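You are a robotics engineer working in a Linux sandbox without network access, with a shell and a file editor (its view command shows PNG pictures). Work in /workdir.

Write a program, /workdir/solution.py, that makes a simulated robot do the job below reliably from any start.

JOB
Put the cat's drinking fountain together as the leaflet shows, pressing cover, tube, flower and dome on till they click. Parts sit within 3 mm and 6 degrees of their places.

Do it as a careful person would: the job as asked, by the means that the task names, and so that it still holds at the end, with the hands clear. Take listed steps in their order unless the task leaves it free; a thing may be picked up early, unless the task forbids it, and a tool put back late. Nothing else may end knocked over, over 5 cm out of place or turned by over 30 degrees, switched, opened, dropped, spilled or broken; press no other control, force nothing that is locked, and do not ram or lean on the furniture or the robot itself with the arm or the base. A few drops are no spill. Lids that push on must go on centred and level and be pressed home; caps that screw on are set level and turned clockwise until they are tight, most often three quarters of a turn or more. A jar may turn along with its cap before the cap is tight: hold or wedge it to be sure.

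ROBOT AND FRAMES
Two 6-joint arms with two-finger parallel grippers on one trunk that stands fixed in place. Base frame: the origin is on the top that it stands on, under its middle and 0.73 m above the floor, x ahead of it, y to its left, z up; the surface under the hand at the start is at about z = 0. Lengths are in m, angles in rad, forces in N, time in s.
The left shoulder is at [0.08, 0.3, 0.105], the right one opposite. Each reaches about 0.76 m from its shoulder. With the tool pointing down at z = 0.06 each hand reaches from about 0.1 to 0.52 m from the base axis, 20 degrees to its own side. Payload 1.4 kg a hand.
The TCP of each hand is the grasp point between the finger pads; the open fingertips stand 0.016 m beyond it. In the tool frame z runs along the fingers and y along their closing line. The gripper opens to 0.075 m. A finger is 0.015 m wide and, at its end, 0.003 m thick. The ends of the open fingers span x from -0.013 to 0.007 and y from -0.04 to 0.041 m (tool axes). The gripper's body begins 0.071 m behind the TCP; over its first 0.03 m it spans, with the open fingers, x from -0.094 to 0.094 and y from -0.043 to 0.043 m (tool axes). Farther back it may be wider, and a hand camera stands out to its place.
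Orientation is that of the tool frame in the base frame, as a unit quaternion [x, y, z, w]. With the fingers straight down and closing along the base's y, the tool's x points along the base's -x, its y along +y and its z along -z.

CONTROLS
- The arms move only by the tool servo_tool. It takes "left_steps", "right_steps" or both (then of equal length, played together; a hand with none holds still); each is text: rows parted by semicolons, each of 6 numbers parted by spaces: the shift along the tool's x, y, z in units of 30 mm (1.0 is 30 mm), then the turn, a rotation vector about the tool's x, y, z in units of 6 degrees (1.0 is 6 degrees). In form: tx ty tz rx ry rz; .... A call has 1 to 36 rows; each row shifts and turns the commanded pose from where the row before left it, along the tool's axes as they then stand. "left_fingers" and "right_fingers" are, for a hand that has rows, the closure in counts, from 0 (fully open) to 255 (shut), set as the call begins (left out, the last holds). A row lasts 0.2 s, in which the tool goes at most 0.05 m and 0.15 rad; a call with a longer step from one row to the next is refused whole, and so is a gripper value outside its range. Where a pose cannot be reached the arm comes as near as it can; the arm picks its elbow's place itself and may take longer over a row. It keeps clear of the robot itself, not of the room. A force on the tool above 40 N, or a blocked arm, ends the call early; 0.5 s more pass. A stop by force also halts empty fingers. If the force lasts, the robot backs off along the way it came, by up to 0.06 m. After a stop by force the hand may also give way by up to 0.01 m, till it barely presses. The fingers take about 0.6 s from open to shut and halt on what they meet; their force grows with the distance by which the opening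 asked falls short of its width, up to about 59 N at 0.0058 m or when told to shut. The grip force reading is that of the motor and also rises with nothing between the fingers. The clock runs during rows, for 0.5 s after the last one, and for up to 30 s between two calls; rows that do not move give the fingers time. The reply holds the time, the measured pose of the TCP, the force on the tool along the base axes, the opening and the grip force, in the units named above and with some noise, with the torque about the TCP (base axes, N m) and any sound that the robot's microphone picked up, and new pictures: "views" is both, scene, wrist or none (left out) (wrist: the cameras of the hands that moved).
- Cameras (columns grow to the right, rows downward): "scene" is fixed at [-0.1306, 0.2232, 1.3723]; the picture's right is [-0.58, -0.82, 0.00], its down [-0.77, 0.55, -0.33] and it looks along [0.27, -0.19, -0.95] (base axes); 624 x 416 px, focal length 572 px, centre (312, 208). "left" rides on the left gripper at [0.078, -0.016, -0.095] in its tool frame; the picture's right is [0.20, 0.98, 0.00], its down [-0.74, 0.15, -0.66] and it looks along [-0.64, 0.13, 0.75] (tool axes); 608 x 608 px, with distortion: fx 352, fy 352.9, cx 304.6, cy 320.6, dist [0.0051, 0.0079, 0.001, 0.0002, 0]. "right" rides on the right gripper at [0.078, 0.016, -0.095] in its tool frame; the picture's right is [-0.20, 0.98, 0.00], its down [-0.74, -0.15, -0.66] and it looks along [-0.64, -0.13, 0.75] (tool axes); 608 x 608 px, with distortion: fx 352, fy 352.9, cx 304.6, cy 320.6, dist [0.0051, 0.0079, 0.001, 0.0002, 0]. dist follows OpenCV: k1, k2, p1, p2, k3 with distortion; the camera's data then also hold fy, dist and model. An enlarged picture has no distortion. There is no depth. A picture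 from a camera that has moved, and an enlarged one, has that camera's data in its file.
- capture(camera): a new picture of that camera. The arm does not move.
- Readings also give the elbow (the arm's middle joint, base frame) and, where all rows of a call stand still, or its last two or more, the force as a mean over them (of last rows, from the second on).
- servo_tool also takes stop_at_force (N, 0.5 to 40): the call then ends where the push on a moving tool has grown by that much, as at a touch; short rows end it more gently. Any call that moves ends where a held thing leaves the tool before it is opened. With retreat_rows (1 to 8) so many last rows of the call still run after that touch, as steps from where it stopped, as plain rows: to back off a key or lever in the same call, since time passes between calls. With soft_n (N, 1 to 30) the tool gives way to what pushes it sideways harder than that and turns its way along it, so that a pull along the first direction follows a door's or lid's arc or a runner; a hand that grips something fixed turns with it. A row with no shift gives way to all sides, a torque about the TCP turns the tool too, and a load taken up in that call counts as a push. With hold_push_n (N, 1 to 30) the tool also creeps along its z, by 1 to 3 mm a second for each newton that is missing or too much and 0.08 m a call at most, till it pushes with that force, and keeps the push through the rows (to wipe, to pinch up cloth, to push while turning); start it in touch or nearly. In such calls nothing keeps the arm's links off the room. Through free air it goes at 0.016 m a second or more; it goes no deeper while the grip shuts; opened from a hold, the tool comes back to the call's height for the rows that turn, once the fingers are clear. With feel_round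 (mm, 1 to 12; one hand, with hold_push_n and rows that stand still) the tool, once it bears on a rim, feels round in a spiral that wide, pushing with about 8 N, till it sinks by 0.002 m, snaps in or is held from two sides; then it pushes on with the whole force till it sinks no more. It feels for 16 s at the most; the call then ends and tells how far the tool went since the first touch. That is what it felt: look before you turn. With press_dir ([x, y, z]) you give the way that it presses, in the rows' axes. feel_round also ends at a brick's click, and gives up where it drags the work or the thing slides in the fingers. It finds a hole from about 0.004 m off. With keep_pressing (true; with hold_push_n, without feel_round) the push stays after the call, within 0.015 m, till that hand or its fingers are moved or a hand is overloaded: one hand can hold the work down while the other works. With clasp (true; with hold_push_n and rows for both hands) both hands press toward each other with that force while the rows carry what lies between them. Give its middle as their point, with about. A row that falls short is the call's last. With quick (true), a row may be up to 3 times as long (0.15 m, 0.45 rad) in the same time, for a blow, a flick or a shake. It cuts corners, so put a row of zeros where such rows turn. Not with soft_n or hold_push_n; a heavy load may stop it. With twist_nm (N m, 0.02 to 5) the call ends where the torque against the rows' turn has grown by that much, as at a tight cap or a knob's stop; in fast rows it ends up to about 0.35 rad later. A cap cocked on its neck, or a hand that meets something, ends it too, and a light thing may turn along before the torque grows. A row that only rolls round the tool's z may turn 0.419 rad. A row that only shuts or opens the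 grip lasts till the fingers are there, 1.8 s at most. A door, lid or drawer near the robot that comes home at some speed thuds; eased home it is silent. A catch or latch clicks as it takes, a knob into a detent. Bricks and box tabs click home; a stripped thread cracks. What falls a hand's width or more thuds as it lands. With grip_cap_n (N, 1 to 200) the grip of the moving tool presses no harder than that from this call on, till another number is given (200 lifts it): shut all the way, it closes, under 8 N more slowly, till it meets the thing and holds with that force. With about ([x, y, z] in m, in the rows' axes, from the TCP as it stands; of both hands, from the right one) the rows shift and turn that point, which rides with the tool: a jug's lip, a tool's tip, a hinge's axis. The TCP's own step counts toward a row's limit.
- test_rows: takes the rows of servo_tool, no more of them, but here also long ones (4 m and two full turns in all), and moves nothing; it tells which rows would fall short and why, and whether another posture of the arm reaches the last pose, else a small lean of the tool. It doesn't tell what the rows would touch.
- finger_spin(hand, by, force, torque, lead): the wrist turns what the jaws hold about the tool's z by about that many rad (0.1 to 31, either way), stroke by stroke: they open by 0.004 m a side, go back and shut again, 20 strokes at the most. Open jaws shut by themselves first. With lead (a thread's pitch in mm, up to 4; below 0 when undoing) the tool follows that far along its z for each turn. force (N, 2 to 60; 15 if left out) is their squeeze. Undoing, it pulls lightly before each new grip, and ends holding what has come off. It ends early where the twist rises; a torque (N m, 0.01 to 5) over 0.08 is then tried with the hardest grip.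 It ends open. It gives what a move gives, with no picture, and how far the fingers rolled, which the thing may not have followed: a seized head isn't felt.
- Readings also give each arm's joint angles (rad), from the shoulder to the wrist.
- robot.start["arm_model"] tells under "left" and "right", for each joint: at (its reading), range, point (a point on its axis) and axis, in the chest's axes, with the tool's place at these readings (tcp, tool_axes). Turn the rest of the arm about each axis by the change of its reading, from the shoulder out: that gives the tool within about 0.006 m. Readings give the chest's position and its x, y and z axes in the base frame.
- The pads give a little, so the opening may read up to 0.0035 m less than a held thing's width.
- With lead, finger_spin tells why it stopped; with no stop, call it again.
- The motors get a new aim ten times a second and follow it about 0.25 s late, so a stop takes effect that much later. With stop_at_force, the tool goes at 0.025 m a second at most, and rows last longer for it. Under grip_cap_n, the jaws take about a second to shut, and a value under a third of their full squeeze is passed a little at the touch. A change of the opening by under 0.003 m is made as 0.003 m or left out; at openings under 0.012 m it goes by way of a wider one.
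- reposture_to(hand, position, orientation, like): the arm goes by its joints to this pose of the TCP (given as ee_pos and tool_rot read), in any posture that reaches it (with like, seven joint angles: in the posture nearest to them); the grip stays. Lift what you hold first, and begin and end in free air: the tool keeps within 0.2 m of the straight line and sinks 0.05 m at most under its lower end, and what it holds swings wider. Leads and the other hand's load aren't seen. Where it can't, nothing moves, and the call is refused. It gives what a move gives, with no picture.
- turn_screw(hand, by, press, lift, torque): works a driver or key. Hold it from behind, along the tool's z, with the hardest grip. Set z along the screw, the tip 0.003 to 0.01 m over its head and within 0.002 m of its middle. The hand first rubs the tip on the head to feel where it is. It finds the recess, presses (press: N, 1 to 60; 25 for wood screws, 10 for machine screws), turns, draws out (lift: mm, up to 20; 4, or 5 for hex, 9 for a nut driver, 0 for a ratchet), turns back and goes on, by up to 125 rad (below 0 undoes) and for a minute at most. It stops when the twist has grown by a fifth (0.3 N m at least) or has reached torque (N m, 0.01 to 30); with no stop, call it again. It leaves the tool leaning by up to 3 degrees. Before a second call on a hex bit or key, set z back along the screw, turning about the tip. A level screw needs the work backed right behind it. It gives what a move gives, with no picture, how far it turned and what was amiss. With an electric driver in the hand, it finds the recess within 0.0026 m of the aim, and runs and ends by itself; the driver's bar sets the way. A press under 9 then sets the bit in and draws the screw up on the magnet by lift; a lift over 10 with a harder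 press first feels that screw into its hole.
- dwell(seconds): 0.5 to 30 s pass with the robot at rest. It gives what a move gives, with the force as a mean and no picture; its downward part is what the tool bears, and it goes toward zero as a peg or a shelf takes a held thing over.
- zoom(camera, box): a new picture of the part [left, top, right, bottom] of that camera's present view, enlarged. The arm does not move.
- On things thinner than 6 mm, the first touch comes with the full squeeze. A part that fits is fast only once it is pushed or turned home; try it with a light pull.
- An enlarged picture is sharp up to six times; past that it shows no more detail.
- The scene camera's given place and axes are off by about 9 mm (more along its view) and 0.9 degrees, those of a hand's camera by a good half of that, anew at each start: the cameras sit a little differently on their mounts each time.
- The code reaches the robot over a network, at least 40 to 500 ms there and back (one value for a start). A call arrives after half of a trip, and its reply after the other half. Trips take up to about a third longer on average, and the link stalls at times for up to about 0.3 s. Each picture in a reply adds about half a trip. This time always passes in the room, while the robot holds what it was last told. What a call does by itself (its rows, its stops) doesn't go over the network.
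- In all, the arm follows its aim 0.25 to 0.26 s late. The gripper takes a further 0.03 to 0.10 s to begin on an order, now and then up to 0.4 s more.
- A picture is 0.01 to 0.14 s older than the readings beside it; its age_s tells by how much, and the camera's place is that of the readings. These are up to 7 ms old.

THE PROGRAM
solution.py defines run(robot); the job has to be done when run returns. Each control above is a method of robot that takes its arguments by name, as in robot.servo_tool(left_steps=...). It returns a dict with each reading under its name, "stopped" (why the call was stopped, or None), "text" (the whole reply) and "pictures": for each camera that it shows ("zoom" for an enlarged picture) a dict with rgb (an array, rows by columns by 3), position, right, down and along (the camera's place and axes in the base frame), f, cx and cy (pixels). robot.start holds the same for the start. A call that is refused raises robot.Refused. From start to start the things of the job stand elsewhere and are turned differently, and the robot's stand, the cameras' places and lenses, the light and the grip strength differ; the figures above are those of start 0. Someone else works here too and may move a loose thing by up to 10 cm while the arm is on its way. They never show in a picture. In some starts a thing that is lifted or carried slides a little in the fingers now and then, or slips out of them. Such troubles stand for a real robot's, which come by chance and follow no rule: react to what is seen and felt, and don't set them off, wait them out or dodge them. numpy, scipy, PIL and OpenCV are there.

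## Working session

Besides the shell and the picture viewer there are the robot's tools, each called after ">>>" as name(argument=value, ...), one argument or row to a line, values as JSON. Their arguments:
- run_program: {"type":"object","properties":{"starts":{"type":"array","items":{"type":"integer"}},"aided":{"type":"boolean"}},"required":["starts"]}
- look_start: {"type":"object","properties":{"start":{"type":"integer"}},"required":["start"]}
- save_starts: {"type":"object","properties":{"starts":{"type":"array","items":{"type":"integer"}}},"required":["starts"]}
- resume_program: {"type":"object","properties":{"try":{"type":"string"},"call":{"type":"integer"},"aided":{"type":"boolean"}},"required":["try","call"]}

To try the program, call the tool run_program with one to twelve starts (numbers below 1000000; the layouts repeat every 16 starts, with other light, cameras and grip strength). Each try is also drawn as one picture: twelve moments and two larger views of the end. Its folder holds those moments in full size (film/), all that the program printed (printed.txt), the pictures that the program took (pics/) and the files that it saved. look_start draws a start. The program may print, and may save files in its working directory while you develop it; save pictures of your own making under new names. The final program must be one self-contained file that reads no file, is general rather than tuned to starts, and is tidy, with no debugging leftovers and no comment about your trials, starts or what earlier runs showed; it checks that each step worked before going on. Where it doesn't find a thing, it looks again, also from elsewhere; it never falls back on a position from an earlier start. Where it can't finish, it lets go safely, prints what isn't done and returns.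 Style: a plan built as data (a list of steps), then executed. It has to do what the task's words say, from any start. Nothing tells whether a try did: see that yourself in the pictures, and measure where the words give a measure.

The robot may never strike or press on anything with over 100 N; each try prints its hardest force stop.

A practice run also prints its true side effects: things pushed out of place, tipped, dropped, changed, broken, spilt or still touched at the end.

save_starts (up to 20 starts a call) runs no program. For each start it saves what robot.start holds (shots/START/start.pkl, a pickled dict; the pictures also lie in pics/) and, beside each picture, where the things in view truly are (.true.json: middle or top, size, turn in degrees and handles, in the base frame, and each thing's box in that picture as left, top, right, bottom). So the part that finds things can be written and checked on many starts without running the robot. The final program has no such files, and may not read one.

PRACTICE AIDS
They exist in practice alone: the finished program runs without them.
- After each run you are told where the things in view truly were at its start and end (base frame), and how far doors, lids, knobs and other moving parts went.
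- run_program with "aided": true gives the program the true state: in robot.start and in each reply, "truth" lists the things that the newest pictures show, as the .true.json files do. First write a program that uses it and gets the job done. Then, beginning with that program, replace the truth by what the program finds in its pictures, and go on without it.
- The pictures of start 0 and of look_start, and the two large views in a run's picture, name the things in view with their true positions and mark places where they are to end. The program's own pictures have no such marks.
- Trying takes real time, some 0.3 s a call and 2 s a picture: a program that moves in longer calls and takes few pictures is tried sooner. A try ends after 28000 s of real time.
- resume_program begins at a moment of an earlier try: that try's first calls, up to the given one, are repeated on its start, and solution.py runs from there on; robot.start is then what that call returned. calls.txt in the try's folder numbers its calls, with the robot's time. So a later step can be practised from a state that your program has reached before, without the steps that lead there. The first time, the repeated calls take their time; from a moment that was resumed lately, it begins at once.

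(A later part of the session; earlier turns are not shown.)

```bash
cd /workdir && cat src/30_arm.py
```

```text
# ---------------------------------------------------------------- the arms

class Mishap(Exception):
    """Something did not go as it should; the step may be tried again."""


class NoWay(Mishap):
    """A move was not begun, as the arm cannot get there."""


class Linkage:
    """The geometry of one arm; works on many postures at once."""

    def __init__(self, rest, limits, points, axes, tool):
        self.rest, self.limits, self.points, self.axes, self.tool = rest, limits, points, axes, tool
        self.crosses = np.cross(np.eye(3), axes[:, None])

    def bent(self, errors):
        """The same arm with offsets on its six joints, a lean of its base (two angles) and a
        shift of the tool in the posture of rest."""
        lean = frame(rotation=turn([*errors[6:8], 0]))
        lean[:3, 3] = self.tool[:3, 3] - carry(lean, self.pose(self.rest + errors[:6])[:3, 3])
        lean[:3, 3] += errors[8:11]
        return Linkage(self.rest - errors[:6], self.limits, carry(lean, self.points),
                       self.axes @ lean[:3, :3].T, lean @ self.tool)

    def chain(self, postures):
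        """The tool's poses, and a point and the direction of each joint's axis."""
        turned = (postures - self.rest)[..., None, None]
        moves = np.zeros((*postures.shape, 4, 4)) + np.eye(4)
        moves[..., :3, :3] += (np.sin(turned) * self.crosses
                               + (1 - np.cos(turned)) * (self.crosses @ self.crosses))
        moves[..., :3, 3] = self.points - (moves[..., :3, :3] @ self.points[..., None])[..., 0]
        for joint in range(1, 6):
            moves[..., joint, :, :] = moves[..., joint - 1, :, :] @ moves[..., joint, :, :]
        points = (moves[..., :3, :3] @ self.points[..., None])[..., 0] + moves[..., :3, 3]
        axes = (moves[..., :3, :3] @ self.axes[..., None])[..., 0]
        return moves[..., 5, :, :] @ self.tool, points, axes

    def pose(self, postures):
        if len(postures) > 4000:
            return np.vstack([self.pose(batch) for batch in np.array_split(postures, 100)])
        return self.chain(postures)[0]

    def solve(self, goals, seeds=None):
        """Postures for the given tool poses, and for each whether it is in reach."""
        goals = np.reshape(goals, (-1, 4, 4))
        postures = self.guess(goals) if seeds is None else np.zeros((len(goals), 6)) + seeds
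        low, high = self.limits[:, 0] + JOINT_MARGIN, self.limits[:, 1] - JOINT_MARGIN
        weights = np.array([1, 1, 1, 0.2, 0.2, 0.2])
        todo = np.arange(len(goals))
        for _ in range(25):
            tools, points, axes = self.chain(postures[todo])
            turns = turn_vector(goals[todo, :3, :3] @ tools[:, :3, :3].transpose(0, 2, 1))
            errors = np.c_[goals[todo, :3, 3] - tools[:, :3, 3], turns] * weights
            slopes = np.dstack([np.cross(axes, tools[:, None, :3, 3] - points), axes]) * weights
            steps = np.linalg.solve(slopes @ slopes.transpose(0, 2, 1) + 2e-5 * np.eye(6),
                                    slopes @ errors[..., None])[..., 0]
            postures[todo] += steps / np.maximum(1, np.abs(steps).max(1, keepdims=True) / 0.5)
            todo = todo[np.linalg.norm(errors, axis=1) > 5e-5]
            if not len(todo):
                break
        reached = np.all((postures > low) & (postures < high), 1)
        reached[todo] = False
        return postures, reached

    def guess(self, goals):
        """Postures that face the goals, with the wrist rolled about right."""
        wrist = carry(inverse(self.tool), self.points[4] + self.axes[4]
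                      * ((self.points[5] - self.points[4]) @ self.axes[4]))
        outward = (goals[:, :3, :3] @ wrist + goals[:, :3, 3] - self.points[0]) * [1, 1, 0]
        left = np.cross(Z, outward)
        roll = np.arctan2(-np.sum(goals[:, :3, 0] * left, 1), np.sum(goals[:, :3, 1] * left, 1))
        postures = np.tile(self.rest, (len(goals), 1))
        postures[:, 0] = np.arctan2(outward[:, 1], outward[:, 0]) * np.sign(self.axes[0, 2])
        postures[:, 5] = roll * np.sign(self.axes[5, 2])
        return postures


JOINT_MARGIN = 0.03
FRICTION = np.array([5, 10, 7, 6, 6, 7]) * 1e-3     # how far each joint trails its command
STIFFNESS = np.array([80, 80, 80, 10, 10, 10])      # N m per rad
SHOULDER = np.eye(6)[1]
SHAKE = 0.016 * (-0.75) ** np.arange(7)             # a dying wiggle that frees the joints
FULL_GAP = 0.075
ARM_RADIUS = 0.045
JOINT_SWEEP = np.array([0.4, 0.4, 0.35, 0.25, 0.2, 0.1])    # about how far a joint swings the hand
PAD = np.array([1, 0, 12]) * MM         # the point between the fingertips that takes hold

# One finger, in tool axes, with y counted outward from its gripping face.
FINGER_TIP = [(7, 0, 16), (-5, 0, 16), (7, 3, 14), (-5, 3, 14),
              (7, 0, -13), (7, 8, -13), (-30, 0, -13), (-30, 6, -13)]
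FINGER_ROOT = [(7, 0, -13), (7, 8, -13), (-30, 0, -13), (-30, 6, -13),
               (7, 0, -71), (7, 28, -60), (-90, 0, -66), (-90, 10, -66), (-90, 10, -71)]
FINGER_OUTLINE = [[(7.05, 3.12, 13.1), (7.02, 7.39, -10.8)], [(7.27, 8.48, -14.8), (7.26, 22, -47)],
                  [(5, 0, 15), (-4, 0, 14.9)], [(-8.19, -0.48, 10.15), (-51.54, 2.36, -37.4)]]
PALM = box((-94, 8), (-48, 48), (-105, -69))
WRIST = box((-82, -6), (-38, 38), (-215, -105))
CAMERA = box((8, 100), (-40, 40), (-125, -71))


def span(start, end):
    """About how far the hand travels between postures."""
    return np.linalg.norm((end - start) * JOINT_SWEEP, axis=-1)


def sweep(start, end, spacing=0.012):
    """Postures along the straight way between two, the last one included."""
    return np.linspace(start, end, int(span(start, end) / spacing) + 2)[1:]


def both_fingers(points, gap):
    return [(np.array(points) + [0, gap / 2 / MM, 0]) * [1, side, 1] for side in (-1, 1)]


@lru_cache(None)
def hand_blocks(gap_mm):
    fingers = [Block(corners) for piece in (FINGER_TIP, FINGER_ROOT)
               for corners in both_fingers(piece, gap_mm * MM)]
    return [*fingers, PALM, WRIST, CAMERA]


@lru_cache(None)
def hand_skin(gap_mm):
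    return np.vstack([block.skin((3 if k < 2 else 8) * MM)
                      for k, block in enumerate(hand_blocks(gap_mm))])


class Arm:
    """One arm with its gripper and camera. Poses are true ones, as far as they are known."""

    def __init__(self, robot, name):
        self.robot, self.name = robot, name
        model = robot.start["arm_model"][name]
        self.joints = np.linalg.norm(model["axis"], axis=1) > 0.5
        rest, limits, points, axes = (np.array(model[key])[self.joints]
                                      for key in ("at", "range", "point", "axis"))
        chest = np.array(robot.start["chest position"])
        tool = frame(model["tcp"] + chest, upright(np.transpose(model["tool_axes"])))
        self.told = self.true = Linkage(rest, limits, points + chest, unit(axes), tool)
        self.side = np.sign(points[0, 1])
        self.mount_error = self.finger_mount = np.eye(4)
        self.held = self.hold = self.grip = None    # the thing in the fingers, how, and at what pose
        self.read(robot.start)
        self.lens = robot.start["pictures"][name]
        self.mount = inverse(self.reading) @ camera_pose(self.lens)
        self.other = None
        self.clicked = False                # whether a click has been heard in this arm's moves
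        self.failures = []                  # postures from which something went wrong
        self.aim = self.reading             # where the present command would bring the reading

    def read(self, reply):
        value = lambda key: np.array(reply[f"{self.name}_{key}"])
        self.reading = frame(value("ee_pos"), Rotation.from_quat(value("tool_rot")).as_matrix())
        self.posture = value("joint angles")[self.joints]
        self.gap = float(value("finger_gap"))
        self.force = value("contact_force")

    def corrected(self, posture, reading, linkage=None):
        return (linkage or self.true).pose(posture) @ inverse(self.told.pose(posture)) @ reading

    @property
    def tool(self):
        return self.corrected(self.posture, self.reading)

    @property
    def blocks(self):
        return hand_blocks(round(self.gap / MM))

    def bad_luck(self, postures):
        """For each posture, about how many things have gone wrong from there."""
        return sum(1.5 * np.exp(-np.sum((postures - failure) ** 2, 1) / 0.1) for failure in self.failures)

    def posture_at(self, heading, radius, height, pitch, roll):
        """The posture that holds the tool so, seen from the arm's base; angles in degrees,
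        counted toward the other arm."""
        facing = turn(-self.side * heading * DEG * Z)
        rotation = facing @ turn(-pitch * DEG * Y) @ turn(-self.side * roll * DEG * Z) @ turn(np.pi * Y)
        position = self.told.points[0] * [1, 1, 0] + facing @ [radius, 0, height]
        postures, reached = self.told.solve(frame(position, rotation))
        return postures[0] if reached[0] else None

    def rows(self, postures, pace):
        """The rows that lead from the present aim through the postures, and the pose after each."""
        rows, poses, here = [], [], self.aim
        for pose in self.told.pose(np.array(postures)):
            step = between(here, pose)
            count = int(max(np.linalg.norm(step[:3]), np.linalg.norm(step[3:]) / 3.5) / pace) + 1
            for _ in range(count):
                rows.append((step.reshape(2, 3) / count @ here[:3, :3] / [[0.03], [6 * DEG]]).ravel())
                here = nudged(here, step / count)
                poses.append(here)
        return rows, poses

    def steps(self, rows):
        text = "; ".join(" ".join(f"{value:.4f}" for value in row) for row in rows)
        return {f"{self.name}_steps": text}

    def send(self, rows, **options):
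        try:
            reply = self.robot.servo_tool(**self.steps(rows), **options)
        except self.robot.Refused as refusal:
            raise Mishap(f"a move of the {self.name} arm was refused ({refusal})") from None
        self.clicked |= "snap" in str(reply.get("heard"))
        for arm in self, self.other:
            arm.read(reply)
        for arm in self, self.other:
            if arm.held and arm.gap < min(arm.hold.width / 2, arm.hold.width - 3) * MM:
                raise arm.slipped()
        return reply

    def slipped(self):
        """Notes that the held thing is gone; gives the mishap to be raised."""
        self.aim, thing = self.reading, self.let_go()
        thing.lose()
        return Mishap(f"the {thing.kind} has slipped out of the fingers")

    def let_go(self):
        """Notes that the held thing now stands by itself."""
        thing, self.held = self.held, None
        thing.pose = self.tool @ self.grip
        return thing

    def obstacle(self, postures):
        """Asks the robot which is the first of the postures that it could not get to, if any."""
        try:
            text = self.robot.test_rows(**self.steps(self.rows(postures, np.inf)[0]))["text"]
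        except self.robot.Refused:
            return 0
        row = re.search(r"row (\d+)", text)
        NOTE("test", self.name, len(postures), text[:200]) if row else None
        return int(row[1]) - 1 if row else None

    def follow(self, postures):
        """Moves through the postures."""
        rows, poses = self.rows(postures, 0.04)
        for first in range(0, len(rows), 36):
            reply = self.send(rows[first:first + 36])
            if "left the tool" in str(reply["stopped"]):
                return self.go_on(postures)
            self.aim = poses[first:first + 36][-1]
            short = np.linalg.norm(between(self.aim, self.reading)[:3]) > 0.025
            if short or reply["stopped"] or "out of reach" in reply["text"]:
                NOTE("cut", re.findall(".*out of reach.*", reply["text"]))
                self.aim = self.reading
            if short or reply["stopped"]:
                raise Mishap(f"the {self.name} arm's move ended early ({reply['stopped']})")

    def go_on(self, postures):
        """Takes up a move that was broken off for a lost load, unless the load is really lost."""
        self.aim = self.reading
        for arm in self, self.other:
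            if arm.held:
                arm.measure_grip()
        done = np.argmin(span(self.posture, np.array(postures)))
        if done + 1 < len(postures):
            self.follow(postures[done + 1:])

    def line(self, goal):
        """Postures along the straight line to a tool pose."""
        start, step = self.tool, between(self.tool, goal)
        count = int(max(np.linalg.norm(step[:3]) / 0.012, np.linalg.norm(step[3:]) / 0.08)) + 1
        poses = [nudged(start, step * (k + 1) / count) for k in range(count)]
        postures, reached = self.true.solve(poses, self.posture)
        if not reached[-1]:
            raise NoWay(f"the {self.name} arm cannot reach where it should go")
        return postures

    def glide(self, goal):
        """A short straight move, with the command leading each joint by its friction."""
        postures = self.line(goal)
        lead = FRICTION * np.tanh((postures - self.posture) / 0.004)
        self.follow([*(postures + lead), postures[-1] + lead[-1]])

    def settle(self, goal, within=1.0 * MM, spot=np.eye(4)):
        """Brings the tool to rest at a pose in free air nearby; what counts is a spot of it."""
        for _ in range(6):
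            postures = self.line(goal)
            self.follow([*postures, *(postures[-1] + SHAKE[:, None]), postures[-1]])
            miss = between(self.tool @ spot, goal @ spot)
            self.aim = blend(self.aim, self.reading, 0.8)
            if np.linalg.norm(miss * [1, 1, 0.25, 0.03, 0.03, 0.02]) < within:
                return

    def reach(self, goal, within=1.0 * MM):
        """Glides to a pose close to things, and makes up for what it is left short."""
        self.glide(goal)
        for _ in range(3):
            miss = between(self.tool, goal)
            if np.linalg.norm(miss[:3]) < within:
                return
            self.nudge(miss * 0.8)

    def nudge(self, step):
        """Moves the command by a step, without regard to where the tool is."""
        self.urge(self.told.solve(nudged(self.aim, step), self.posture)[0][0])

    @property
    def command(self):
        return self.told.solve(self.aim, self.posture)[0][0]

    def urge(self, posture):
        """Gently moves the command to a posture, whether or not the arm is free to follow."""
        rows, poses = self.rows([*sweep(self.command, posture, 0.005)[-30:], posture], 0.01)
        self.aim = poses[-1]
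        reply = self.send(rows)
        if "left the tool" in str(reply["stopped"]):
            self.go_on([posture])
        elif reply["stopped"] or "out of reach" in reply["text"]:
            NOTE("cut", re.findall(".*out of reach.*", reply["text"]))
            self.aim = self.reading
            raise Mishap(f"the {self.name} arm's push ended early ({reply['stopped']})")

    def levers(self, point):
        """How far a point that rides with the tool sinks for each joint's turn."""
        _, points, axes = self.true.chain(self.posture)
        return np.cross(axes, point - points) @ -Z

    def bear(self, tool, point, force):
        """Holds the tool at a pose while it presses straight down, through a point."""
        self.urge(self.true.solve(tool, self.posture)[0][0] + force * self.levers(point) / STIFFNESS)

    def tip_down(self, depth):
        """The turn of the shoulder alone that sinks the tool by that much."""
        return SHOULDER * depth / (self.levers(self.tool[:3, 3]) @ SHOULDER)

    def rise(self, height):
        """Lifts the tool straight up; the shoulder makes up for what that leaves it short."""
        goal = shifted(self.tool, Z * height)
        try:
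            self.glide(goal)
        except NoWay:
            self.aim = self.reading
        for _ in range(4):
            short = (goal - self.tool)[2, 3]
            if short < 3 * MM:
                return
            self.urge(self.command - self.tip_down(short))
        raise Mishap(f"the {self.name} hand does not come up")

    def set_fingers(self, gap, squeeze=200):
        fingers = {f"{self.name}_fingers": int(np.clip(255 * (1 - gap / FULL_GAP), 0, 255))}
        for _ in range(3):
            if not self.send(np.zeros((4 if gap else 7, 6)), grip_cap_n=squeeze, **fingers)["stopped"]:
                return
            self.aim = self.reading

    def camera(self, tool):
        """The hand's camera, if the tool stood at this pose."""
        camera = Camera(self.lens)
        camera.pose = tool @ self.mount_error @ self.mount
        camera.blockers = [(block, tool) for block in self.blocks[:5]] + self.other.bodies()
        return camera

    def bodies(self):
        """The hand and what it holds, as they stand."""
        tool = self.tool
        load = [(self.held.shape, tool @ self.grip)] if self.held else []
        return [(block, tool) for block in self.blocks] + load

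    def bones(self, postures):
        """Points along the middle of the upper arm and the forearm."""
        joints = self.true.chain(postures)[1]
        shares = np.linspace(0, 1, 9)[:, None]
        return np.concatenate([joints[..., k, None, :] * (1 - shares) + joints[..., k + 1, None, :] * shares
                               for k in (1, 2)] + [joints[..., 4:5, :]], -2)

    def cloud(self):
        """Points all over the arm and what it holds."""
        ball = unit(np.random.default_rng(0).standard_normal((60, 3))) * ARM_RADIUS
        load = [carry(self.grip, self.held.shape.skin)] if self.held else []
        return np.vstack([carry(self.tool, np.vstack([hand_skin(round(self.gap / MM)), *load])),
                          (self.bones(self.posture)[:, None] + ball).reshape(-1, 3)])

    @cached_property
    def lookouts(self):
        """A large stock of postures in which the camera looks down at the table."""
        low, high = self.told.limits.T + [[0.08], [-0.08]]
        low, high = np.maximum(low, [-2.2, -1.1, 0.3, 0, 1, -2]), np.minimum(high, [2.2, 1.6, 2.6, 2, 2.1, 2])
        postures = np.random.default_rng(0).uniform(low, high, (150000, 6))
        tools = self.told.pose(postures)
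        radius = np.linalg.norm(tools[:, :2, 3] - self.told.points[0, :2], axis=1)
        useful = ((tools[:, 2, 3] > 0.07) & (tools[:, 2, 3] < 0.3) & (tools[:, 2, 2] < -0.55)
                  & (radius > 0.17) & (radius < 0.48) & (tools[:, 0, 3] > 0.02)
                  & (tools[:, 0, 3] < 0.44) & (np.abs(tools[:, 1, 3]) < 0.38))
        return postures[useful]

    def look(self, points=None):
        """A picture: the whole view, or enlarged to show the given points of the room."""
        if points is None:
            return self.view_of(self.robot.capture(camera=self.name)["pictures"][self.name])
        camera = self.camera(self.tool)
        pixels, size = camera.project(points), camera.size
        low, high = np.clip(pixels.min(0), 0, size), np.clip(pixels.max(0), 0, size)
        side = int(np.clip((high - low).max() + 16, size.min() / 5, size.min()))
        corner = np.clip((low + high - side) / 2, 0, size - side).astype(int)
        reply = self.robot.zoom(camera=self.name, box=[*corner.tolist(), *(corner + side).tolist()])
        return self.view_of(reply["pictures"]["zoom"])

    def view_of(self, picture):
        view = View(picture)
        view.arm, view.posture, view.reading, view.blocks = self, self.posture, self.reading, self.blocks
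        view.mount = inverse(self.reading) @ camera_pose(picture)
        view.strangers = self.other.bodies()
        self.place_view(view)
        return view

    def place_view(self, view):
        tool = self.corrected(view.posture, view.reading)
        view.pose = tool @ self.mount_error @ view.mount
        view.blockers = [(block, tool) for block in view.blocks[:5]] + view.strangers

    def measure_grip(self):
        """Looks at what the hand holds, to see how it sits in the fingers."""
        shape, tool, fits = self.held.shape, self.tool, []
        view = self.look(surround(shape, tool @ self.grip, 8 * MM))
        lever = tool[:3, :3] @ (PAD - self.grip[:3, 3])
        for slack in 1, 2.5, 4:
            doubt = doubt_along(tool[:3, :3], np.array([2 * slack, 0.5, 2 * slack]) * MM,
                                np.array([1.5, 5 * slack, 1.5]) * DEG, lever)
            fits.append(locate([view], shape, tool @ self.grip, doubt))
            if fits[-1].support > 0.48:
                break
        fit = max(fits, key=lambda fit: fit.support)
        grip = inverse(tool) @ fit.pose
        NOTE("grip", self.held, fit, [view], between(self.grip, grip))
        slide = np.linalg.norm(carry(grip @ inverse(self.grip), PAD) - PAD)
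        if not self.hold.squeeze and (fit.support < 0.3 or slide > 0.013):
            raise self.slipped()
        if fit.support > 0.4:
            self.grip = grip

    def measure_mount(self):
        """Finds how the camera sits on the hand from where its own open fingers show."""
        outline = Shape(marks=[line for piece in FINGER_OUTLINE for line in both_fingers(piece, self.gap)],
                        fold=1)
        views = [self.look(), self.look(carry(self.tool, outline.corners))]
        for view in views:
            view.blockers = []
        doubt = doubt_of(4 * MM, 0.4 * DEG, 0.4 * DEG)
        fit = locate(views, outline, self.tool, doubt)
        self.mount_error = self.finger_mount = inverse(fit.pose) @ self.tool @ self.mount_error
        return fit.support


def upright(matrix):
    return Rotation.from_matrix(matrix).as_matrix()


def camera_pose(picture):
    return frame(picture["position"], upright(np.c_[picture["right"], picture["down"], picture["along"]]))
```

```bash
cd /workdir && cat src/40_find.py src/45_room.py
```

```text
# ---------------------------------------------------------------- finding things

class TopView:
    """The pictures merged into one map of logarithmic colour at a given height."""
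    CELL = 2 * MM
    LOW, HIGH = np.array([-0.06, -0.5]), np.array([0.64, 0.5])

    def __init__(self, views, level):
        self.level = level
        xs, ys = (np.arange(low, high, self.CELL) for low, high in zip(self.LOW, self.HIGH))
        points = np.stack(np.meshgrid(xs, ys, [level], indexing="ij"), -1).reshape(-1, 3)
        total, weight = np.zeros((len(points), 3)), np.zeros(len(points))
        self.best = np.zeros(len(points), int)
        best_weight = np.zeros(len(points))
        for index, view in enumerate(views):
            pixels = view.project(points)
            near = np.flatnonzero(view.contains(pixels))
            rays = view.eye - points[near]
            quality = (rays[:, 2] / np.sum(rays ** 2, 1) ** 1.25) ** 5 * sample(view.free, pixels[near])
            near, quality = near[quality > 0], quality[quality > 0]
            colour = np.log(sample(cv2.blur(view.rgb, (2, 2)), pixels[near]) + 6.0)
            shared = weight[near] > 0.05 * quality
            if shared.sum() > 200:
                known = total[near[shared]] / weight[near[shared], None]
                good = np.minimum(quality, weight[near])[shared]
                colour += np.median((known - colour[shared])[good > np.median(good)], 0)
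            total[near] += colour * quality[:, None]
            weight[near] += quality
            self.best[near[quality > best_weight[near]]] = index
            best_weight[near] = np.maximum(best_weight[near], quality)
        self.seen = (weight > 0).reshape(len(xs), len(ys))
        self.colour = (total / np.maximum(weight, 1e-30)[:, None]).reshape(len(xs), len(ys), 3)

    def oddness(self, radius):
        """How much each cell stands out, leaving aside shadows and lines along the table."""
        length, odd = int(2.5 * radius / self.CELL) * 2 + 1, []
        for size in (length, 1, 1), (1, length, 1):
            apart = self.colour - median_filter(self.colour, size)
            shade = np.minimum(apart.mean(2, keepdims=True), 0)
            odd.append(np.linalg.norm(apart - 0.6 * shade, axis=2))
        return np.minimum(np.minimum(*odd), 0.5)

    def candidates(self, kind, taken, count):
        """The most likely places of a thing, away from the cells marked as taken: for each
        its score and, for every way that the thing can lie, its best pose there."""
        def total(image, mask):
            return cv2.filter2D(image, -1, mask, borderType=cv2.BORDER_CONSTANT)

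        seen = self.seen * (1 - cv2.dilate(taken, np.ones((7, 7))))
        tint = LOOKS[kind].tint
        feature = (self.colour @ tint if tint else self.oddness(SHAPES[kind].radius)).astype(np.float32) * seen
        scores, (leans, poses, masks) = [], footprints(kind)
        for pair in masks:
            cover = [total(seen, mask) + 1e-3 for mask in pair]
            means = [total(feature, mask) / share for mask, share in zip(pair, cover)]
            spread = sum(total(feature ** 2, mask) / share - mean ** 2
                         for mask, share, mean in zip(pair, cover, means))
            score = (means[0] - means[1]) / (np.sqrt(np.maximum(spread, 0) + 0.03) if tint else 0.12)
            scores.append(score * np.minimum(1, cover[0] ** 2 * 1.4) * np.minimum(1, cover[1] * 1.6))
        scores = np.array(scores)
        score = scores.max(0)
        peaks = np.argwhere((score == cv2.dilate(score, np.ones((9, 9)))) & (score > 0.25))
        found = []
        for i, j in peaks[np.argsort(-score[tuple(peaks.T)])[:count]]:
            place = [*(self.LOW + np.array([i, j]) * self.CELL), 0]
            best = [np.argmax(scores[:, i, j] + 99 * (leans == lean)) for lean in LOOKS[kind].leans]
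            found.append((score[i, j], [shifted(poses[k], place) for k in best]))
        return found

    def covered(self, clouds, large):
        """The cells of the map that lie under the clouds of points or off the table."""
        cells = np.zeros(self.seen.shape, np.float32)
        places = np.round((np.vstack(clouds)[:, :2] - self.LOW) / self.CELL).astype(int)
        cells[tuple(np.clip(places, 0, np.array(cells.shape) - 1).T)] = 1
        cells[:25], cells[:, :30], cells[:, -12:] = 1, 1, 1
        cells[-(20 if large else 65):] = 1
        return cv2.morphologyEx(cells, cv2.MORPH_CLOSE, np.ones((5, 5)))


@dataclass
class Looks:
    tint: tuple             # the mix of logarithmic red, green and blue in which it stands out
    leans: tuple = (0,)     # the angles from upright at which it can rest, the likeliest first


BRIGHT, DARK = (0, 0, 1), (0, -1, 0)
LOOKS = {
    "board": Looks((-1, 0, 1)),
    "basin": Looks((-2.5, 5, -2.5)),
    "plate": Looks(BRIGHT),
    "dish": Looks(BRIGHT),
    "filter": Looks((0, -1.5, 0)),
    "foam ring": Looks((-0.6, -0.6, 1.2), (0, 90)),
    "pump": Looks(DARK, (0, 90, 180)),
    "dome": Looks((0, 1, -1), (0, 180)),
    "flower": Looks((), (0, 180)),
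    "tube": Looks(BRIGHT, (90, 0)),
    "cover": Looks((), (0, 90, 180)),
    "impeller": Looks((), (0, 180, 80)),
}


@lru_cache(None)
def footprints(kind):
    """For each way that a thing can lie: its lean, its pose, and masks of its inside and of
    its surroundings."""
    shape, leans, poses, masks = SHAPES[kind], [], [], []
    for lean in LOOKS[kind].leans:
        fold = shape.fold if lean in (0, 180) else 1
        spins = np.arange(0, 360 / fold, 15) if fold and kind not in ("board", "dish") else [0]
        for spin in spins:
            pose = frame(rotation=turn(spin * DEG * Z) @ turn(lean * DEG * Y) @ turn(30 * DEG * Z * (0 < lean < 180)))
            skin = carry(pose, shape.skin)
            pose[:3, 3] = -(skin.min(0) + skin.max(0)) / 2 * [1, 1, 0] - skin.min(0) * Z
            cells = np.round(carry(pose, shape.skin)[:, :2] / TopView.CELL).astype(int)
            half = np.abs(cells).max(0) + 8
            mask = np.zeros(2 * half + 1, np.uint8)
            mask[tuple((cells + half).T)] = 1
            mask = cv2.morphologyEx(mask, cv2.MORPH_CLOSE, np.ones((3, 3)))
            apart = cv2.distanceTransform(1 - mask, cv2.DIST_L2, 3)
            inner, outer = cv2.erode(mask, np.ones((2, 2))), (apart > 1.5) & (apart < 6)
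            leans.append(lean)
            poses.append(pose)
            masks.append([(part / part.sum()).astype(np.float32) for part in (inner, outer)])
    return np.array(leans), poses, masks


def best_views(views, shape, pose, count, others=()):
    """The views that show most of a thing, and from close by."""
    points = carry(pose, shape.corners[::3])
    merits = [np.mean(~view.hidden(points, others)) ** 3 * view.f / np.linalg.norm(view.eye - pose[:3, 3])
              for view in views]
    return [views[k] for k in np.argsort(merits)[::-1][:count] if merits[k] > 0.25 * max(merits) > 0]


def spin_doubt(shape):
    return 0.0 if shape.fold == 0 else 8 * DEG


def fix_spin(view, shape, pose, others=()):
    """The pose turned about its own axis so that its edges suit the picture best."""
    if shape.fold < 2:
        return pose
    poses = [pose @ frame(rotation=turn(spin * DEG * Z)) for spin in np.arange(0, 360 / shape.fold, 4)]
    edges = [view.visible_edges(shape, option, others) for option in poses]
    return poses[int(np.argmax([np.sum(np.exp(-edge_terms(view, *seen, option)[1] ** 2 / 8))
                                if len(seen[0]) else 0 for seen, option in zip(edges, poses)]))]


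def calibrate(arms, sightings):
    """Fits the errors of both arms to what they saw of things that stand level.

    sightings: for each thing its shape, the height that it stands at, and (view, fit) pairs."""
    spreads = np.r_[np.array([0.5, 0.8, 1.4, 3.5, 1.7, 2, 0.3, 1.1]) * DEG,
                    [1.2 * MM] * 3, [1.2 * MM] * 3, [0.2 * DEG] * 3]
    views = list({view for _, _, pairs in sightings for view, _ in pairs})
    starts = [frame([*pairs[0][1].pose[:2, 3], level], swing(pairs[0][1].pose[:3, 2], Z)
                    @ pairs[0][1].pose[:3, :3]) for _, level, pairs in sightings]
    terms = []
    for index, (shape, _, pairs) in enumerate(sightings):
        for view, fit in pairs:
            doubt = fit.doubt + doubt_of(0.7 * MM, 0.2 * DEG, 0.2 * DEG if shape.fold else 10)
            terms.append((index, view, inverse(view.pose) @ fit.pose,
                          root(np.linalg.inv(doubt))))

    def unpack(values):
        errors = dict(zip(arms, values[:34].reshape(2, -1) * spreads))
        return ({arm: arm.told.bent(errors[arm]) for arm in arms},
                {arm: nudged(arm.finger_mount, errors[arm][11:]) for arm in arms})

    def misfit(values):
        linkages, mounts = unpack(values)
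        cameras = {view: view.arm.corrected(view.posture, view.reading, linkages[view.arm])
                   @ mounts[view.arm] @ view.mount for view in views}
        steps = values[34:].reshape(-1, 4) * [30 * MM, 30 * MM, 0.7 * MM, 10 * DEG]
        poses = [nudged(start, np.r_[step[:3], 0, 0, step[3]]) for start, step in zip(starts, steps)]
        return np.concatenate([values] + [weight @ between(cameras[view] @ seen, poses[index])
                                          for index, view, seen, weight in terms])

    result = least_squares(misfit, np.zeros(34 + 4 * len(sightings)), loss="soft_l1", f_scale=2,
                           max_nfev=12)
    for arm, linkage, mount in zip(arms, *(part.values() for part in unpack(result.x))):
        arm.true, arm.mount_error = linkage, mount


# ---------------------------------------------------------------- what stands where

@dataclass(eq=False)
class Thing:
    kind: str
    pose: np.ndarray = None         # None while it is not known, or the thing is in a hand
    fitted: bool = False            # whether it has been built into the fountain
    last_seen: np.ndarray = None    # where to start looking for it once it is lost

    @property
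    def shape(self):
        return SHAPES[self.kind]

    @property
    def middle(self):
        return carry(self.pose, Z * self.shape.height / 2)

    def lose(self):
        self.last_seen, self.pose, self.fitted = self.middle, None, False


BOARD_STUDS = {"holder": (-108 * MM, 60 * MM, BOARD_TOP), "peg": (-108 * MM, -60 * MM, BOARD_TOP)}
TRUNK = [post(47, (0, 0, 0), (0, 0, 46)), box((-39, 39), (-39, 39), (0, 96)),
         post(20, (0, 0, 90), (-140, 0, 400))]
ARM_FOOT = [box((20, 104), (190, 395), (0, 12)), box((15, 100), (260, 340), (0, 120))]


@lru_cache(None)
def robot_clouds():
    trunk, foot = (np.vstack([block.skin(5 * MM) for block in blocks]) for blocks in (TRUNK, ARM_FOOT))
    return [trunk, foot, foot * [1, -1, 1]]


class Room:
    """All that is known of the things round the robot."""

    def __init__(self):
        self.things = {}
        for kind in LOOKS:
            for name in ("first filter", "second filter") if kind == "filter" else (kind,):
                self.things[name] = Thing(kind)
        self.board, self.basin = self.things.pop("board"), self.things["basin"]

    def __getitem__(self, name):
        return self.things[name]

    def standing(self, *without):
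        return [thing for thing in self.things.values()
                if thing.pose is not None and thing not in without]

    def solids(self, *without):
        studs = BOARD_STUDS.items() if self.board.pose is not None else ()
        return ([(thing.shape, thing.pose) for thing in self.standing(*without)]
                + [(SHAPES[kind], self.board.pose @ frame(place)) for kind, place in studs])

    def clouds(self, *without):
        """Points all over each body that stands in the room."""
        return robot_clouds() + [carry(pose, shape.skin) for shape, pose in self.solids(*without)]

    def fence(self):
        """Points along the board's edge, and others that keep the hands from the unknown past
        its ends and its far side."""
        if self.board.pose is None:
            return np.zeros((0, 3))
        ends = np.mgrid[0:0.25:0.01, -0.43:0.44:0.86, 0:0.16:0.01].reshape(3, -1).T
        back = np.mgrid[0.24:0.25:0.1, -0.43:0.43:0.01, 0:0.3:0.01].reshape(3, -1).T
        edge = along(self.board.shape.lines[1], 2)[:, :3] * MM
        return carry(self.board.pose, np.vstack([ends, back, edge]))

    def floor(self, points):
        """The height of the table or the board under each point."""
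        if self.board.pose is None:
            return np.full(len(points), BOARD_TOP)
        local = np.abs(carry(inverse(self.board.pose), points)[:, :2])
        return BOARD_TOP * np.all(local < self.board.shape.corners.max(0)[:2], 1)

    def resting(self, shape, pose):
        """The poses in which a thing may rest there: level, or tipped over the board's edge."""
        skin = carry(pose, shape.skin[::7])
        high = self.floor(skin) > 0
        steps = [np.zeros(3)]
        if 0.1 < high.mean() < 0.97:
            axis = unit(np.cross(Z, skin[~high].mean(0) - skin[high].mean(0)))
            steps += [axis * share * min(30 * DEG, BOARD_TOP / shape.radius) for share in (0.5, 0.9)]
        poses, middle = [], frame(skin.mean(0))
        for step in steps:
            tipped = nudged(middle, np.r_[0, 0, 0, step]) @ inverse(middle) @ pose
            points = carry(tipped, shape.skin[::7])
            poses.append(shifted(tipped, Z * np.max(self.floor(points) - points[:, 2])))
        return poses

    def examine(self, thing, guess, views, shift=6 * MM, tilt=4 * DEG, most=3):
        """Fits a thing near a guessed pose in up to three views; None if none shows the place."""
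        shape, others = thing.shape, self.solids(thing)
        chosen = best_views(views, shape, guess, most, others)
        if not chosen:
            return None
        pivot = Z * shape.height * (0.8 if guess[2, 2] > 0.5 else 0.5)
        doubt = doubt_of([shift, shift, 3 * MM], tilt, spin_doubt(shape), guess[:3, :3], pivot)
        spins = np.arange(0, 60, 15) if shape.fold == 6 and most > 1 else [0]
        fits = [max((locate(chosen[:1], shape, guess @ frame(rotation=turn(spin * DEG * Z)), doubt, others)
                     for spin in spins), key=lambda fit: fit.support)]
        if thing.kind == "dish":
            guess = fix_spin(chosen[0], shape, fits[0].pose, others)
            fits = [refine(chosen[:1], shape, guess, guess, doubt, others)]
        for view in chosen[1:]:
            last = fits[-1]
            slack = doubt_of(2.2 * MM, 0.5 * DEG, spin_doubt(shape) / 16, last.pose[:3, :3])
            fits.append(locate([view], shape, last.pose, last.doubt + slack, others, keep=2))
        weights, supports = [3, 2, 1][:len(fits)], [fit.support for fit in fits]
        support = min(np.average(supports, weights=weights), 0.2 + min(supports[:2]))
        return Fit(fits[-1].pose, support, np.average([fit.count for fit in fits], weights=weights),
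                   fits[-1].doubt)

    def best_way(self, thing, guesses, views):
        """Of the guessed ways for a thing to lie at one place, the one that explains most edges."""
        if thing is self.board:
            return self.examine(thing, guesses[0], views, tilt=0.3 * DEG)
        shape, usual = thing.shape, LOOKS[thing.kind].leans[0] * DEG
        tilt = min(5 * DEG, 1.5 * MM / shape.radius)

        def merit(pose, fit):
            if fit is None or abs((fit.pose - pose)[2] @ [0, 0, shape.height / 2, 1]) > 7 * MM:
                return -np.inf
            odds = 1 if abs(angle(fit.pose[:3, 2], Z) - usual) < 40 * DEG else 0.7
            return (fit.support - 0.25) * fit.count * odds

        poses = [pose for guess in guesses for pose in self.resting(shape, guess)]
        if len(poses) > 9:
            poses.sort(key=lambda pose: -merit(pose, self.examine(thing, pose, views, tilt=tilt, most=1)))
            del poses[4:]
        tried = [(pose, self.examine(thing, pose, views, tilt=tilt)) for pose in poses]
        best = max(tried, key=lambda pair: merit(*pair))
        return best[1] if merit(*best) > -np.inf else None

    def suspects(self, thing, top, views):
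        """Fits at the places of the map where a thing may be, the likeliest first."""
        thing.pose, found = None, []
        taken = top.covered(self.clouds(), thing.shape.radius > 0.05)
        for score, guesses in top.candidates(thing.kind, taken, 7):
            fit = self.best_way(thing, guesses, views) or Fit(self.resting(thing.shape, guesses[0])[0], 0.2, 0, None)
            fit.support *= min(1, 0.4 + 4 * fit.count / len(thing.shape.fixed_edges))
            near = thing.last_seen is not None and np.linalg.norm((fit.pose[:3, 3] - thing.last_seen)[:2]) < 0.125
            found.append((fit.support + 0.06 * min(score, 3) + 0.12 * near, fit))
            if fit.support > 0.64:
                break
        return [fit for _, fit in sorted(found, key=lambda pair: -pair[0])]

    def find(self, thing, top, views):
        """Looks for a thing on the map; tells whether it was found."""
        for fit in self.suspects(thing, top, views)[:1]:
            thing.pose = fit.pose if fit.support > 0.38 else None
        return thing.pose is not None

    def sightings(self, thing, views, doubt):
        """A level thing's shape, its height, and its fit in each view that shows enough of it."""
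        shape, others, pairs = thing.shape, self.solids(thing), []
        points = carry(thing.pose, shape.fixed_edges[::8, :3] * MM)
        for view in views:
            if np.mean(~view.hidden(points, others)) > (0.12 if thing is self.board else 0.6):
                fit = locate([view], shape, thing.pose, doubt, others, keep=2)
                pairs += [(view, fit)] * (fit.support > 0.5)
        return shape, 0 if thing is self.board else self.floor(thing.pose[None, :3, 3])[0], pairs
```

```bash
cd /workdir && cat src/50_space.py src/55_scout.py
```

```text
# ---------------------------------------------------------------- keeping clear

def thinned(points, spacing):
    cells = np.round(points / spacing).astype(np.int64) @ [1, 1 << 16, 1 << 32]
    return points[np.unique(cells, return_index=True)[1]]


def inside(points, low, high):
    x, y, z = points.T
    return (x > low[0]) & (x < high[0]) & (y > low[1]) & (y < high[1]) & (z > low[2]) & (z < high[2])


def distances(blocks, points, limit):
    """How far each point is from the nearest of the blocks, told up to the limit."""
    found = np.full(len(points), float(limit))
    for block in blocks:
        near = inside(points, block.hull.min_bound - limit, block.hull.max_bound + limit)
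        found[near] = np.minimum(found[near], block.distance(points[near]))
    return found


class Space:
    """The free room for one arm. Its measures are the clearances from the floor and from each
    body, the other arm last, told up to ENOUGH."""
    ENOUGH = 0.022

    def __init__(self, room, arm, without=(), alone=False):
        self.room, self.arm = room, arm
        clouds = room.clouds(*without) + [room.fence()] + ([] if alone else [arm.other.cloud()])
        clouds = [thinned(cloud, 2.5 * MM) for cloud in clouds]
        self.points = np.asfortranarray(np.vstack(clouds))
        self.owners = np.repeat(1 + np.arange(len(clouds)), [len(cloud) for cloud in clouds])
        self.tree = cKDTree(self.points)
        self.other_tree = None if alone else cKDTree(clouds[-1])

    def tally(self, lowest, indices, gaps):
        least = np.full(self.owners[-1] + 1, self.ENOUGH)
        least[0] = np.min(lowest[:, 2] - self.room.floor(lowest), initial=self.ENOUGH)
        near = gaps < self.ENOUGH
        np.minimum.at(least, self.owners[indices[near]], gaps[near])
        return least

    def for_hand(self, tool, gap):
        blocks = hand_blocks(round(gap / MM))
        corners = carry(tool, np.vstack([block.hull.points for block in blocks]))
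        low, high = corners.min(0) - self.ENOUGH, corners.max(0) + self.ENOUGH
        near = np.flatnonzero(inside(self.points, low, high))
        local = carry(inverse(tool), self.points[near])
        return self.tally(corners, near, distances(blocks, local, self.ENOUGH))

    def for_points(self, points, radius=0.0):
        gaps, indices = self.tree.query(points, distance_upper_bound=self.ENOUGH + radius)
        return self.tally(points - radius * Z, indices, gaps - radius)

    def for_posture(self, posture):
        """For the hand, the rest of the arm and the load, one after the other."""
        arm, tool, bones = self.arm, self.arm.true.pose(posture), self.arm.bones(posture)
        gaps = [self.for_hand(tool, arm.gap), self.for_points(bones[9:], ARM_RADIUS)]
        if self.other_tree:
            gaps[1][-1] = min(self.ENOUGH, self.other_tree.query(bones)[0].min() - ARM_RADIUS)
        if arm.held:
            skin = arm.held.shape.skin
            gaps.append(self.for_points(carry(tool @ arm.grip, skin[::max(1, len(skin) // 700)])))
        return np.concatenate(gaps)

    def route(self, goal, onward, tries):
        """A chain of postures from where the arm is to the goal. The robot has to agree to it,
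        and to the onward postures."""
        ends, refused = np.array([self.arm.posture, goal]), []
        places = self.arm.true.pose(ends)[:, :3, 3]
        gaps = np.array([self.for_posture(end) for end in ends])
        slack = np.minimum(gaps - 1.5 * MM, gaps / 2)
        if gaps[1].min() < -0.5 * MM:
            raise NoWay(f"the {self.arm.name} arm has no room where it should go")

        @lru_cache(None)
        def margin(*posture):
            """How much of the wanted clearance there is; less is wanted near a cramped end."""
            apart = np.linalg.norm(places - self.arm.true.pose(np.array(posture))[:3, 3], axis=1)
            wanted = np.minimum(0.016, (slack + 0.12 * apart[:, None]).min(0))
            least = np.minimum(wanted, 0)
            return np.min((self.for_posture(np.array(posture)) - least) / (wanted - least + 1e-6))

        def free(posture, share):
            return (all(span(posture, place) > size for place, size in refused)
                    and margin(*posture) > share)

        for _ in range(tries):
            chains = (self.chain(ends, partial(free, share=share)) for share in (1, 0.6))
            chain = next((chain for chain in chains if chain is not None), None)
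            if chain is None:
                raise NoWay(f"the {self.arm.name} arm finds no free way")
            spacing = max(0.04, span(chain[:-1], chain[1:]).sum() / (33 - len(chain)))
            way = [posture for leg in zip(chain, chain[1:]) for posture in sweep(*leg, spacing)]
            obstacle = self.arm.obstacle([*way, *onward])
            if obstacle is None:
                return chain
            if obstacle >= len(way) - 1:
                break
            refused.append((way[obstacle], min(0.07, 0.8 * span(ends, way[obstacle]).min())))
        raise NoWay(f"the {self.arm.name} arm is not let through")

    def chain(self, ends, free):
        """The shortest chain of free postures between two ends, if there is one."""
        def passable(start, end):
            postures = sweep(start, end)
            return all(map(free, [*postures[-3::-5], *postures]))

        if passable(*ends):
            return ends
        nodes, checked = np.vstack([ends, self.raised(ends)]), set()
        costs = span(nodes[:, None], nodes) + 0.06
        for _ in range(900):
            lengths, before = dijkstra(costs, indices=1, return_predecessors=True)
            if np.isinf(lengths[0]):
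                break
            chain = [0]
            while chain[-1] != 1:
                chain.append(before[chain[-1]])
            for a, b in zip(chain, chain[1:]):
                if b != 1 and not free(nodes[b]):
                    costs[b], costs[:, b] = np.inf, np.inf
                    break
                if (a, b) not in checked and not passable(nodes[a], nodes[b]):
                    costs[a, b] = costs[b, a] = np.inf
                    costs[[a, b]] += 0.03       # steers the search away from here
                    costs[:, [a, b]] += 0.03
                    break
                checked.add((a, b))
            else:
                return nodes[chain]
        return None

    def raised(self, ends):
        """Postures above the two ends of a route and between them, with the tool tipped outward."""
        random, linkage = np.random.default_rng(0), self.arm.true
        shares = np.r_[np.zeros(90), np.ones(90), random.random(60)]
        seeds = ends[0] + shares[:, None] * (ends[1] - ends[0])
        goals = []
        for tool in linkage.pose(seeds):
            rise, spread = random.uniform(0.01, 0.16), random.choice([0.15, 0.3, 0.9])
            left = unit(np.cross(Z, tool[:3, 3] - linkage.points[0]))
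            up = Z if random.random() < 0.8 else -tool[:3, 2]
            shift = rise * (up + spread * random.standard_normal(3) * [1, 1, 0.3])
            goals.append(nudged(tool, np.r_[shift, -left * random.uniform(0, 4) * rise]))
        postures, reached = linkage.solve(goals, seeds)
        return postures[reached]


# ---------------------------------------------------------------- looking round

# Tool poses as (heading toward the other arm, radius, height, outward pitch, roll).
LOOKOUTS = [(-4, .36, .135, 4, 0), (40, .42, .18, 20, 0), (48, .31, .165, 6, 0), (60, .27, .16, 0, 80),
            (-10, .31, .18, 10, 110), (-20, .19, .16, 0, -45), (10, .23, .16, 0, -80),
            (40, .19, .16, 0, -80), (90, .23, .18, 10, -80), (60, .27, .18, 10, -80),
            (20, .42, .18, 20, -110)]
PARKED = (-5, .26, .16, 0, 0)


class Scout:
    """Moves the two arms through free air and looks at things."""

    def __init__(self, robot):
        self.room = Room()
        self.arms = left, right = Arm(robot, "left"), Arm(robot, "right")
        left.other, right.other = right, left

    def travel(self, arm, goal, onward=(), make_way=True):
        """Takes the arm to a posture, round whatever is in the way, provided that it could go on
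        from there to the onward tool poses. The other arm may make way."""
        make_way = make_way and not arm.other.held and not self.parked(arm.other)
        onward = [arm.true.solve(tool, goal)[0][0] for tool in onward]
        try:
            route = Space(self.room, arm).route(goal, onward, 1 if make_way else 6)
        except NoWay:
            if not make_way:
                raise
            self.park(arm.other)
            route = Space(self.room, arm).route(goal, onward, 6)
        legs = [(*sweep(start, end, 0.028), end, end) for start, end in zip(route, route[1:])]
        arm.follow(np.vstack(legs)[:-1])

    def parked(self, arm):
        return np.abs(arm.posture - arm.posture_at(*PARKED)).max() < 0.1

    def park(self, arm):
        if not self.parked(arm):
            self.travel(arm, arm.posture_at(*PARKED), make_way=False)

    def tour(self):
        """Pictures of the whole table, from the hands that are free."""
        views = []
        for arm in self.arms:
            for lookout in (*LOOKOUTS, PARKED) * (not arm.held):
                with suppress(NoWay):
                    self.travel(arm, arm.posture_at(*lookout))
                    views.append(arm.look())
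        return views

    def recalibrate(self, views, sightings):
        calibrate(self.arms, [sighting for sighting in sightings if len(sighting[2]) > 1])
        for view in views:
            view.arm.place_view(view)

    def survey(self):
        """Finds all things, and from their pictures the errors of the arms."""
        for arm in self.arms:
            arm.measure_mount()
        self.understand(self.tour())

    def understand(self, views):
        room, basin, best = self.room, self.room.basin, None
        top = TopView(views, BOARD_TOP + basin.shape.height)
        for _, (guess,) in top.candidates("basin", top.covered(room.clouds(), True), 3):
            basin.pose = shifted(guess, Z * BOARD_TOP)
            sighting = room.sightings(basin, views, doubt_of([14 * MM, 14 * MM, 8 * MM], 2.5 * DEG))
            best = sighting if best is None or len(sighting[2]) > len(best[2]) else best
            if len(best[2]) > 5:
                break
        self.recalibrate(views, [best])
        room.find(basin, TopView(views, BOARD_TOP + basin.shape.height), views)
        room.find(room.board, TopView(views, BOARD_TOP), views)
        top = TopView(views, 0.025)
        for thing in room.things.values():
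            if thing.shape.radius > 0.05 and thing is not basin:
                room.find(thing, top, views)
        level = [thing for thing in (room.board, *room.standing())
                 if thing.pose is not None and angle(thing.pose[:3, 2], Z) < 2 * DEG]
        self.recalibrate(views, [room.sightings(thing, views, doubt_of(4 * MM, 0.8 * DEG, spin_doubt(thing.shape) / 8))
                                 for thing in level])
        for thing in room.board, *room.standing():
            thing.pose = room.examine(thing, thing.pose, views, 3 * MM, 0.5 * DEG).pose
        for thing, height in (room.board, 0), (basin, BOARD_TOP):
            thing.pose = frame([*thing.pose[:2, 3], height], swing(thing.pose[:3, 2], Z) @ thing.pose[:3, :3])
        top = TopView(views, 0.025)
        for thing in room.things.values():
            if thing.pose is None:
                room.find(thing, top, views)

    def vantage(self, arm, targets, elevation=55, apart=(), distance=0.19):
        """Takes the arm's camera where it has a good view of the targets (shape, pose): from
        about that elevation, and across the lines of sight from the eyes in apart."""
        middle = np.mean([carry(pose, Z * shape.height / 2) for shape, pose in targets], 0)
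        cameras = arm.true.pose(arm.lookouts) @ arm.mount
        outward = cameras[:, :3, 3] - middle
        lines = unit(outward)
        merits = -(((np.linalg.norm(outward, axis=1) - distance) / 0.08) ** 2
                   + (np.arccos(-np.sum(lines * cameras[:, :3, 2], 1)) / (24 * DEG)) ** 4
                   + ((np.arcsin(lines[:, 2]) / DEG - elevation) / 16) ** 2
                   + sum(2.5 * (lines @ unit(eye - middle)) ** 2 for eye in apart)
                   + 1.5 * span(arm.posture, arm.lookouts))
        merits -= 4 * arm.bad_luck(arm.lookouts)
        space, options = Space(self.room, arm), []
        solids = [(shape, pose) for shape, pose in (*self.room.solids(), *targets)
                  if np.linalg.norm(pose[:3, 3] - middle) < 0.15]
        for k in np.argsort(-merits)[:500]:
            if space.for_posture(arm.lookouts[k]).min() > 0.02:
                tool = arm.true.pose(arm.lookouts[k])
                seen = min(arm.camera(tool).share_seen(*target, solids) for target in targets)
                room = space.other_tree.query(carry(tool, hand_skin(75)[::20]))[0].min()
                options.append((merits[k] + 6 * seen + 4 * min(room / 0.06, 1), k))
            if len(options) == 40:
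                break
        for _, k in sorted(options, reverse=True)[:4]:
            try:
                return self.travel(arm, arm.lookouts[k])
            except NoWay:
                continue
        raise NoWay(f"the {arm.name} camera finds no place to look from")

    def nearest_arm(self, place):
        free = [arm for arm in self.arms if not arm.held]
        return min(free, key=lambda arm: np.linalg.norm(arm.told.points[0] - place))

    def inspect(self, thing):
        """Measures a loose thing from close by, from two sides; tells whether it was there."""
        room, shape, arm, views = self.room, thing.shape, self.nearest_arm(thing.middle), []
        for _ in range(2):
            self.vantage(arm, [(shape, thing.pose)], 50, [view.eye for view in views], 0.17 + shape.radius)
            views.append(arm.look(surround(shape, thing.pose, 12 * MM)))
        fit = room.examine(thing, thing.pose, views, 3 * MM, min(6 * DEG, 2 * MM / shape.radius))
        if fit is None or fit.support < 0.5:
            NOTE("doubtful", thing, fit, [])
            guesses = [shifted(pose, thing.middle * [1, 1, 0]) for pose in footprints(thing.kind)[1]]
            fit = room.best_way(thing, guesses, views)
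        NOTE("inspect", thing, fit, views[-1:])
        if fit is None or fit.support < 0.42:
            thing.pose = None
            return False
        thing.pose = fit.pose
        return True

    def follow_fountain(self):
        """Measures anew where the basin stands; what has been built into it goes along."""
        built = [thing for thing in self.room.standing() if thing.fitted or thing is self.room.basin]
        top = self.room["plate"] if self.room["plate"] in built else self.room.basin
        before = top.pose
        try:
            self.seek(top)
            shift = (top.pose - before)[:3, 3] * [1, 1, 0]
        finally:
            top.pose = before
        NOTE("fountain", shift)
        if np.linalg.norm(shift) > 3 * MM:
            for thing in built:
                thing.pose = shifted(thing.pose, shift)

    def look_about(self, place):
        """Pictures of the surroundings of a place, from three sides."""
        arm, views = self.nearest_arm(place), []
        for _ in range(3):
            with suppress(NoWay):
                self.vantage(arm, [(SHAPES["plate"], frame(place * [1, 1, 0]))], 70,
                             [view.eye for view in views[::2]], 0.3)
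                views += [arm.look(), arm.look(surround(SHAPES["plate"], frame(place * [1, 1, 0]), 0.035))]
        return views

    def seek(self, thing):
        """Makes sure of where a loose thing is, looking farther and farther afield if need be."""
        if thing.pose is not None:
            thing.last_seen = thing.middle
            if self.inspect(thing):
                return
        for near in [True] * (thing.last_seen is not None) + [False]:
            views = self.look_about(thing.last_seen) if near else self.tour()
            for fit in self.room.suspects(thing, TopView(views, 0.02), views)[:3]:
                thing.pose = fit.pose
                NOTE("suspect", thing, fit, [])
                if self.inspect(thing):
                    return
        raise Mishap(f"the {thing.kind} is nowhere to be seen")


def NOTE(*a):
    pass
```

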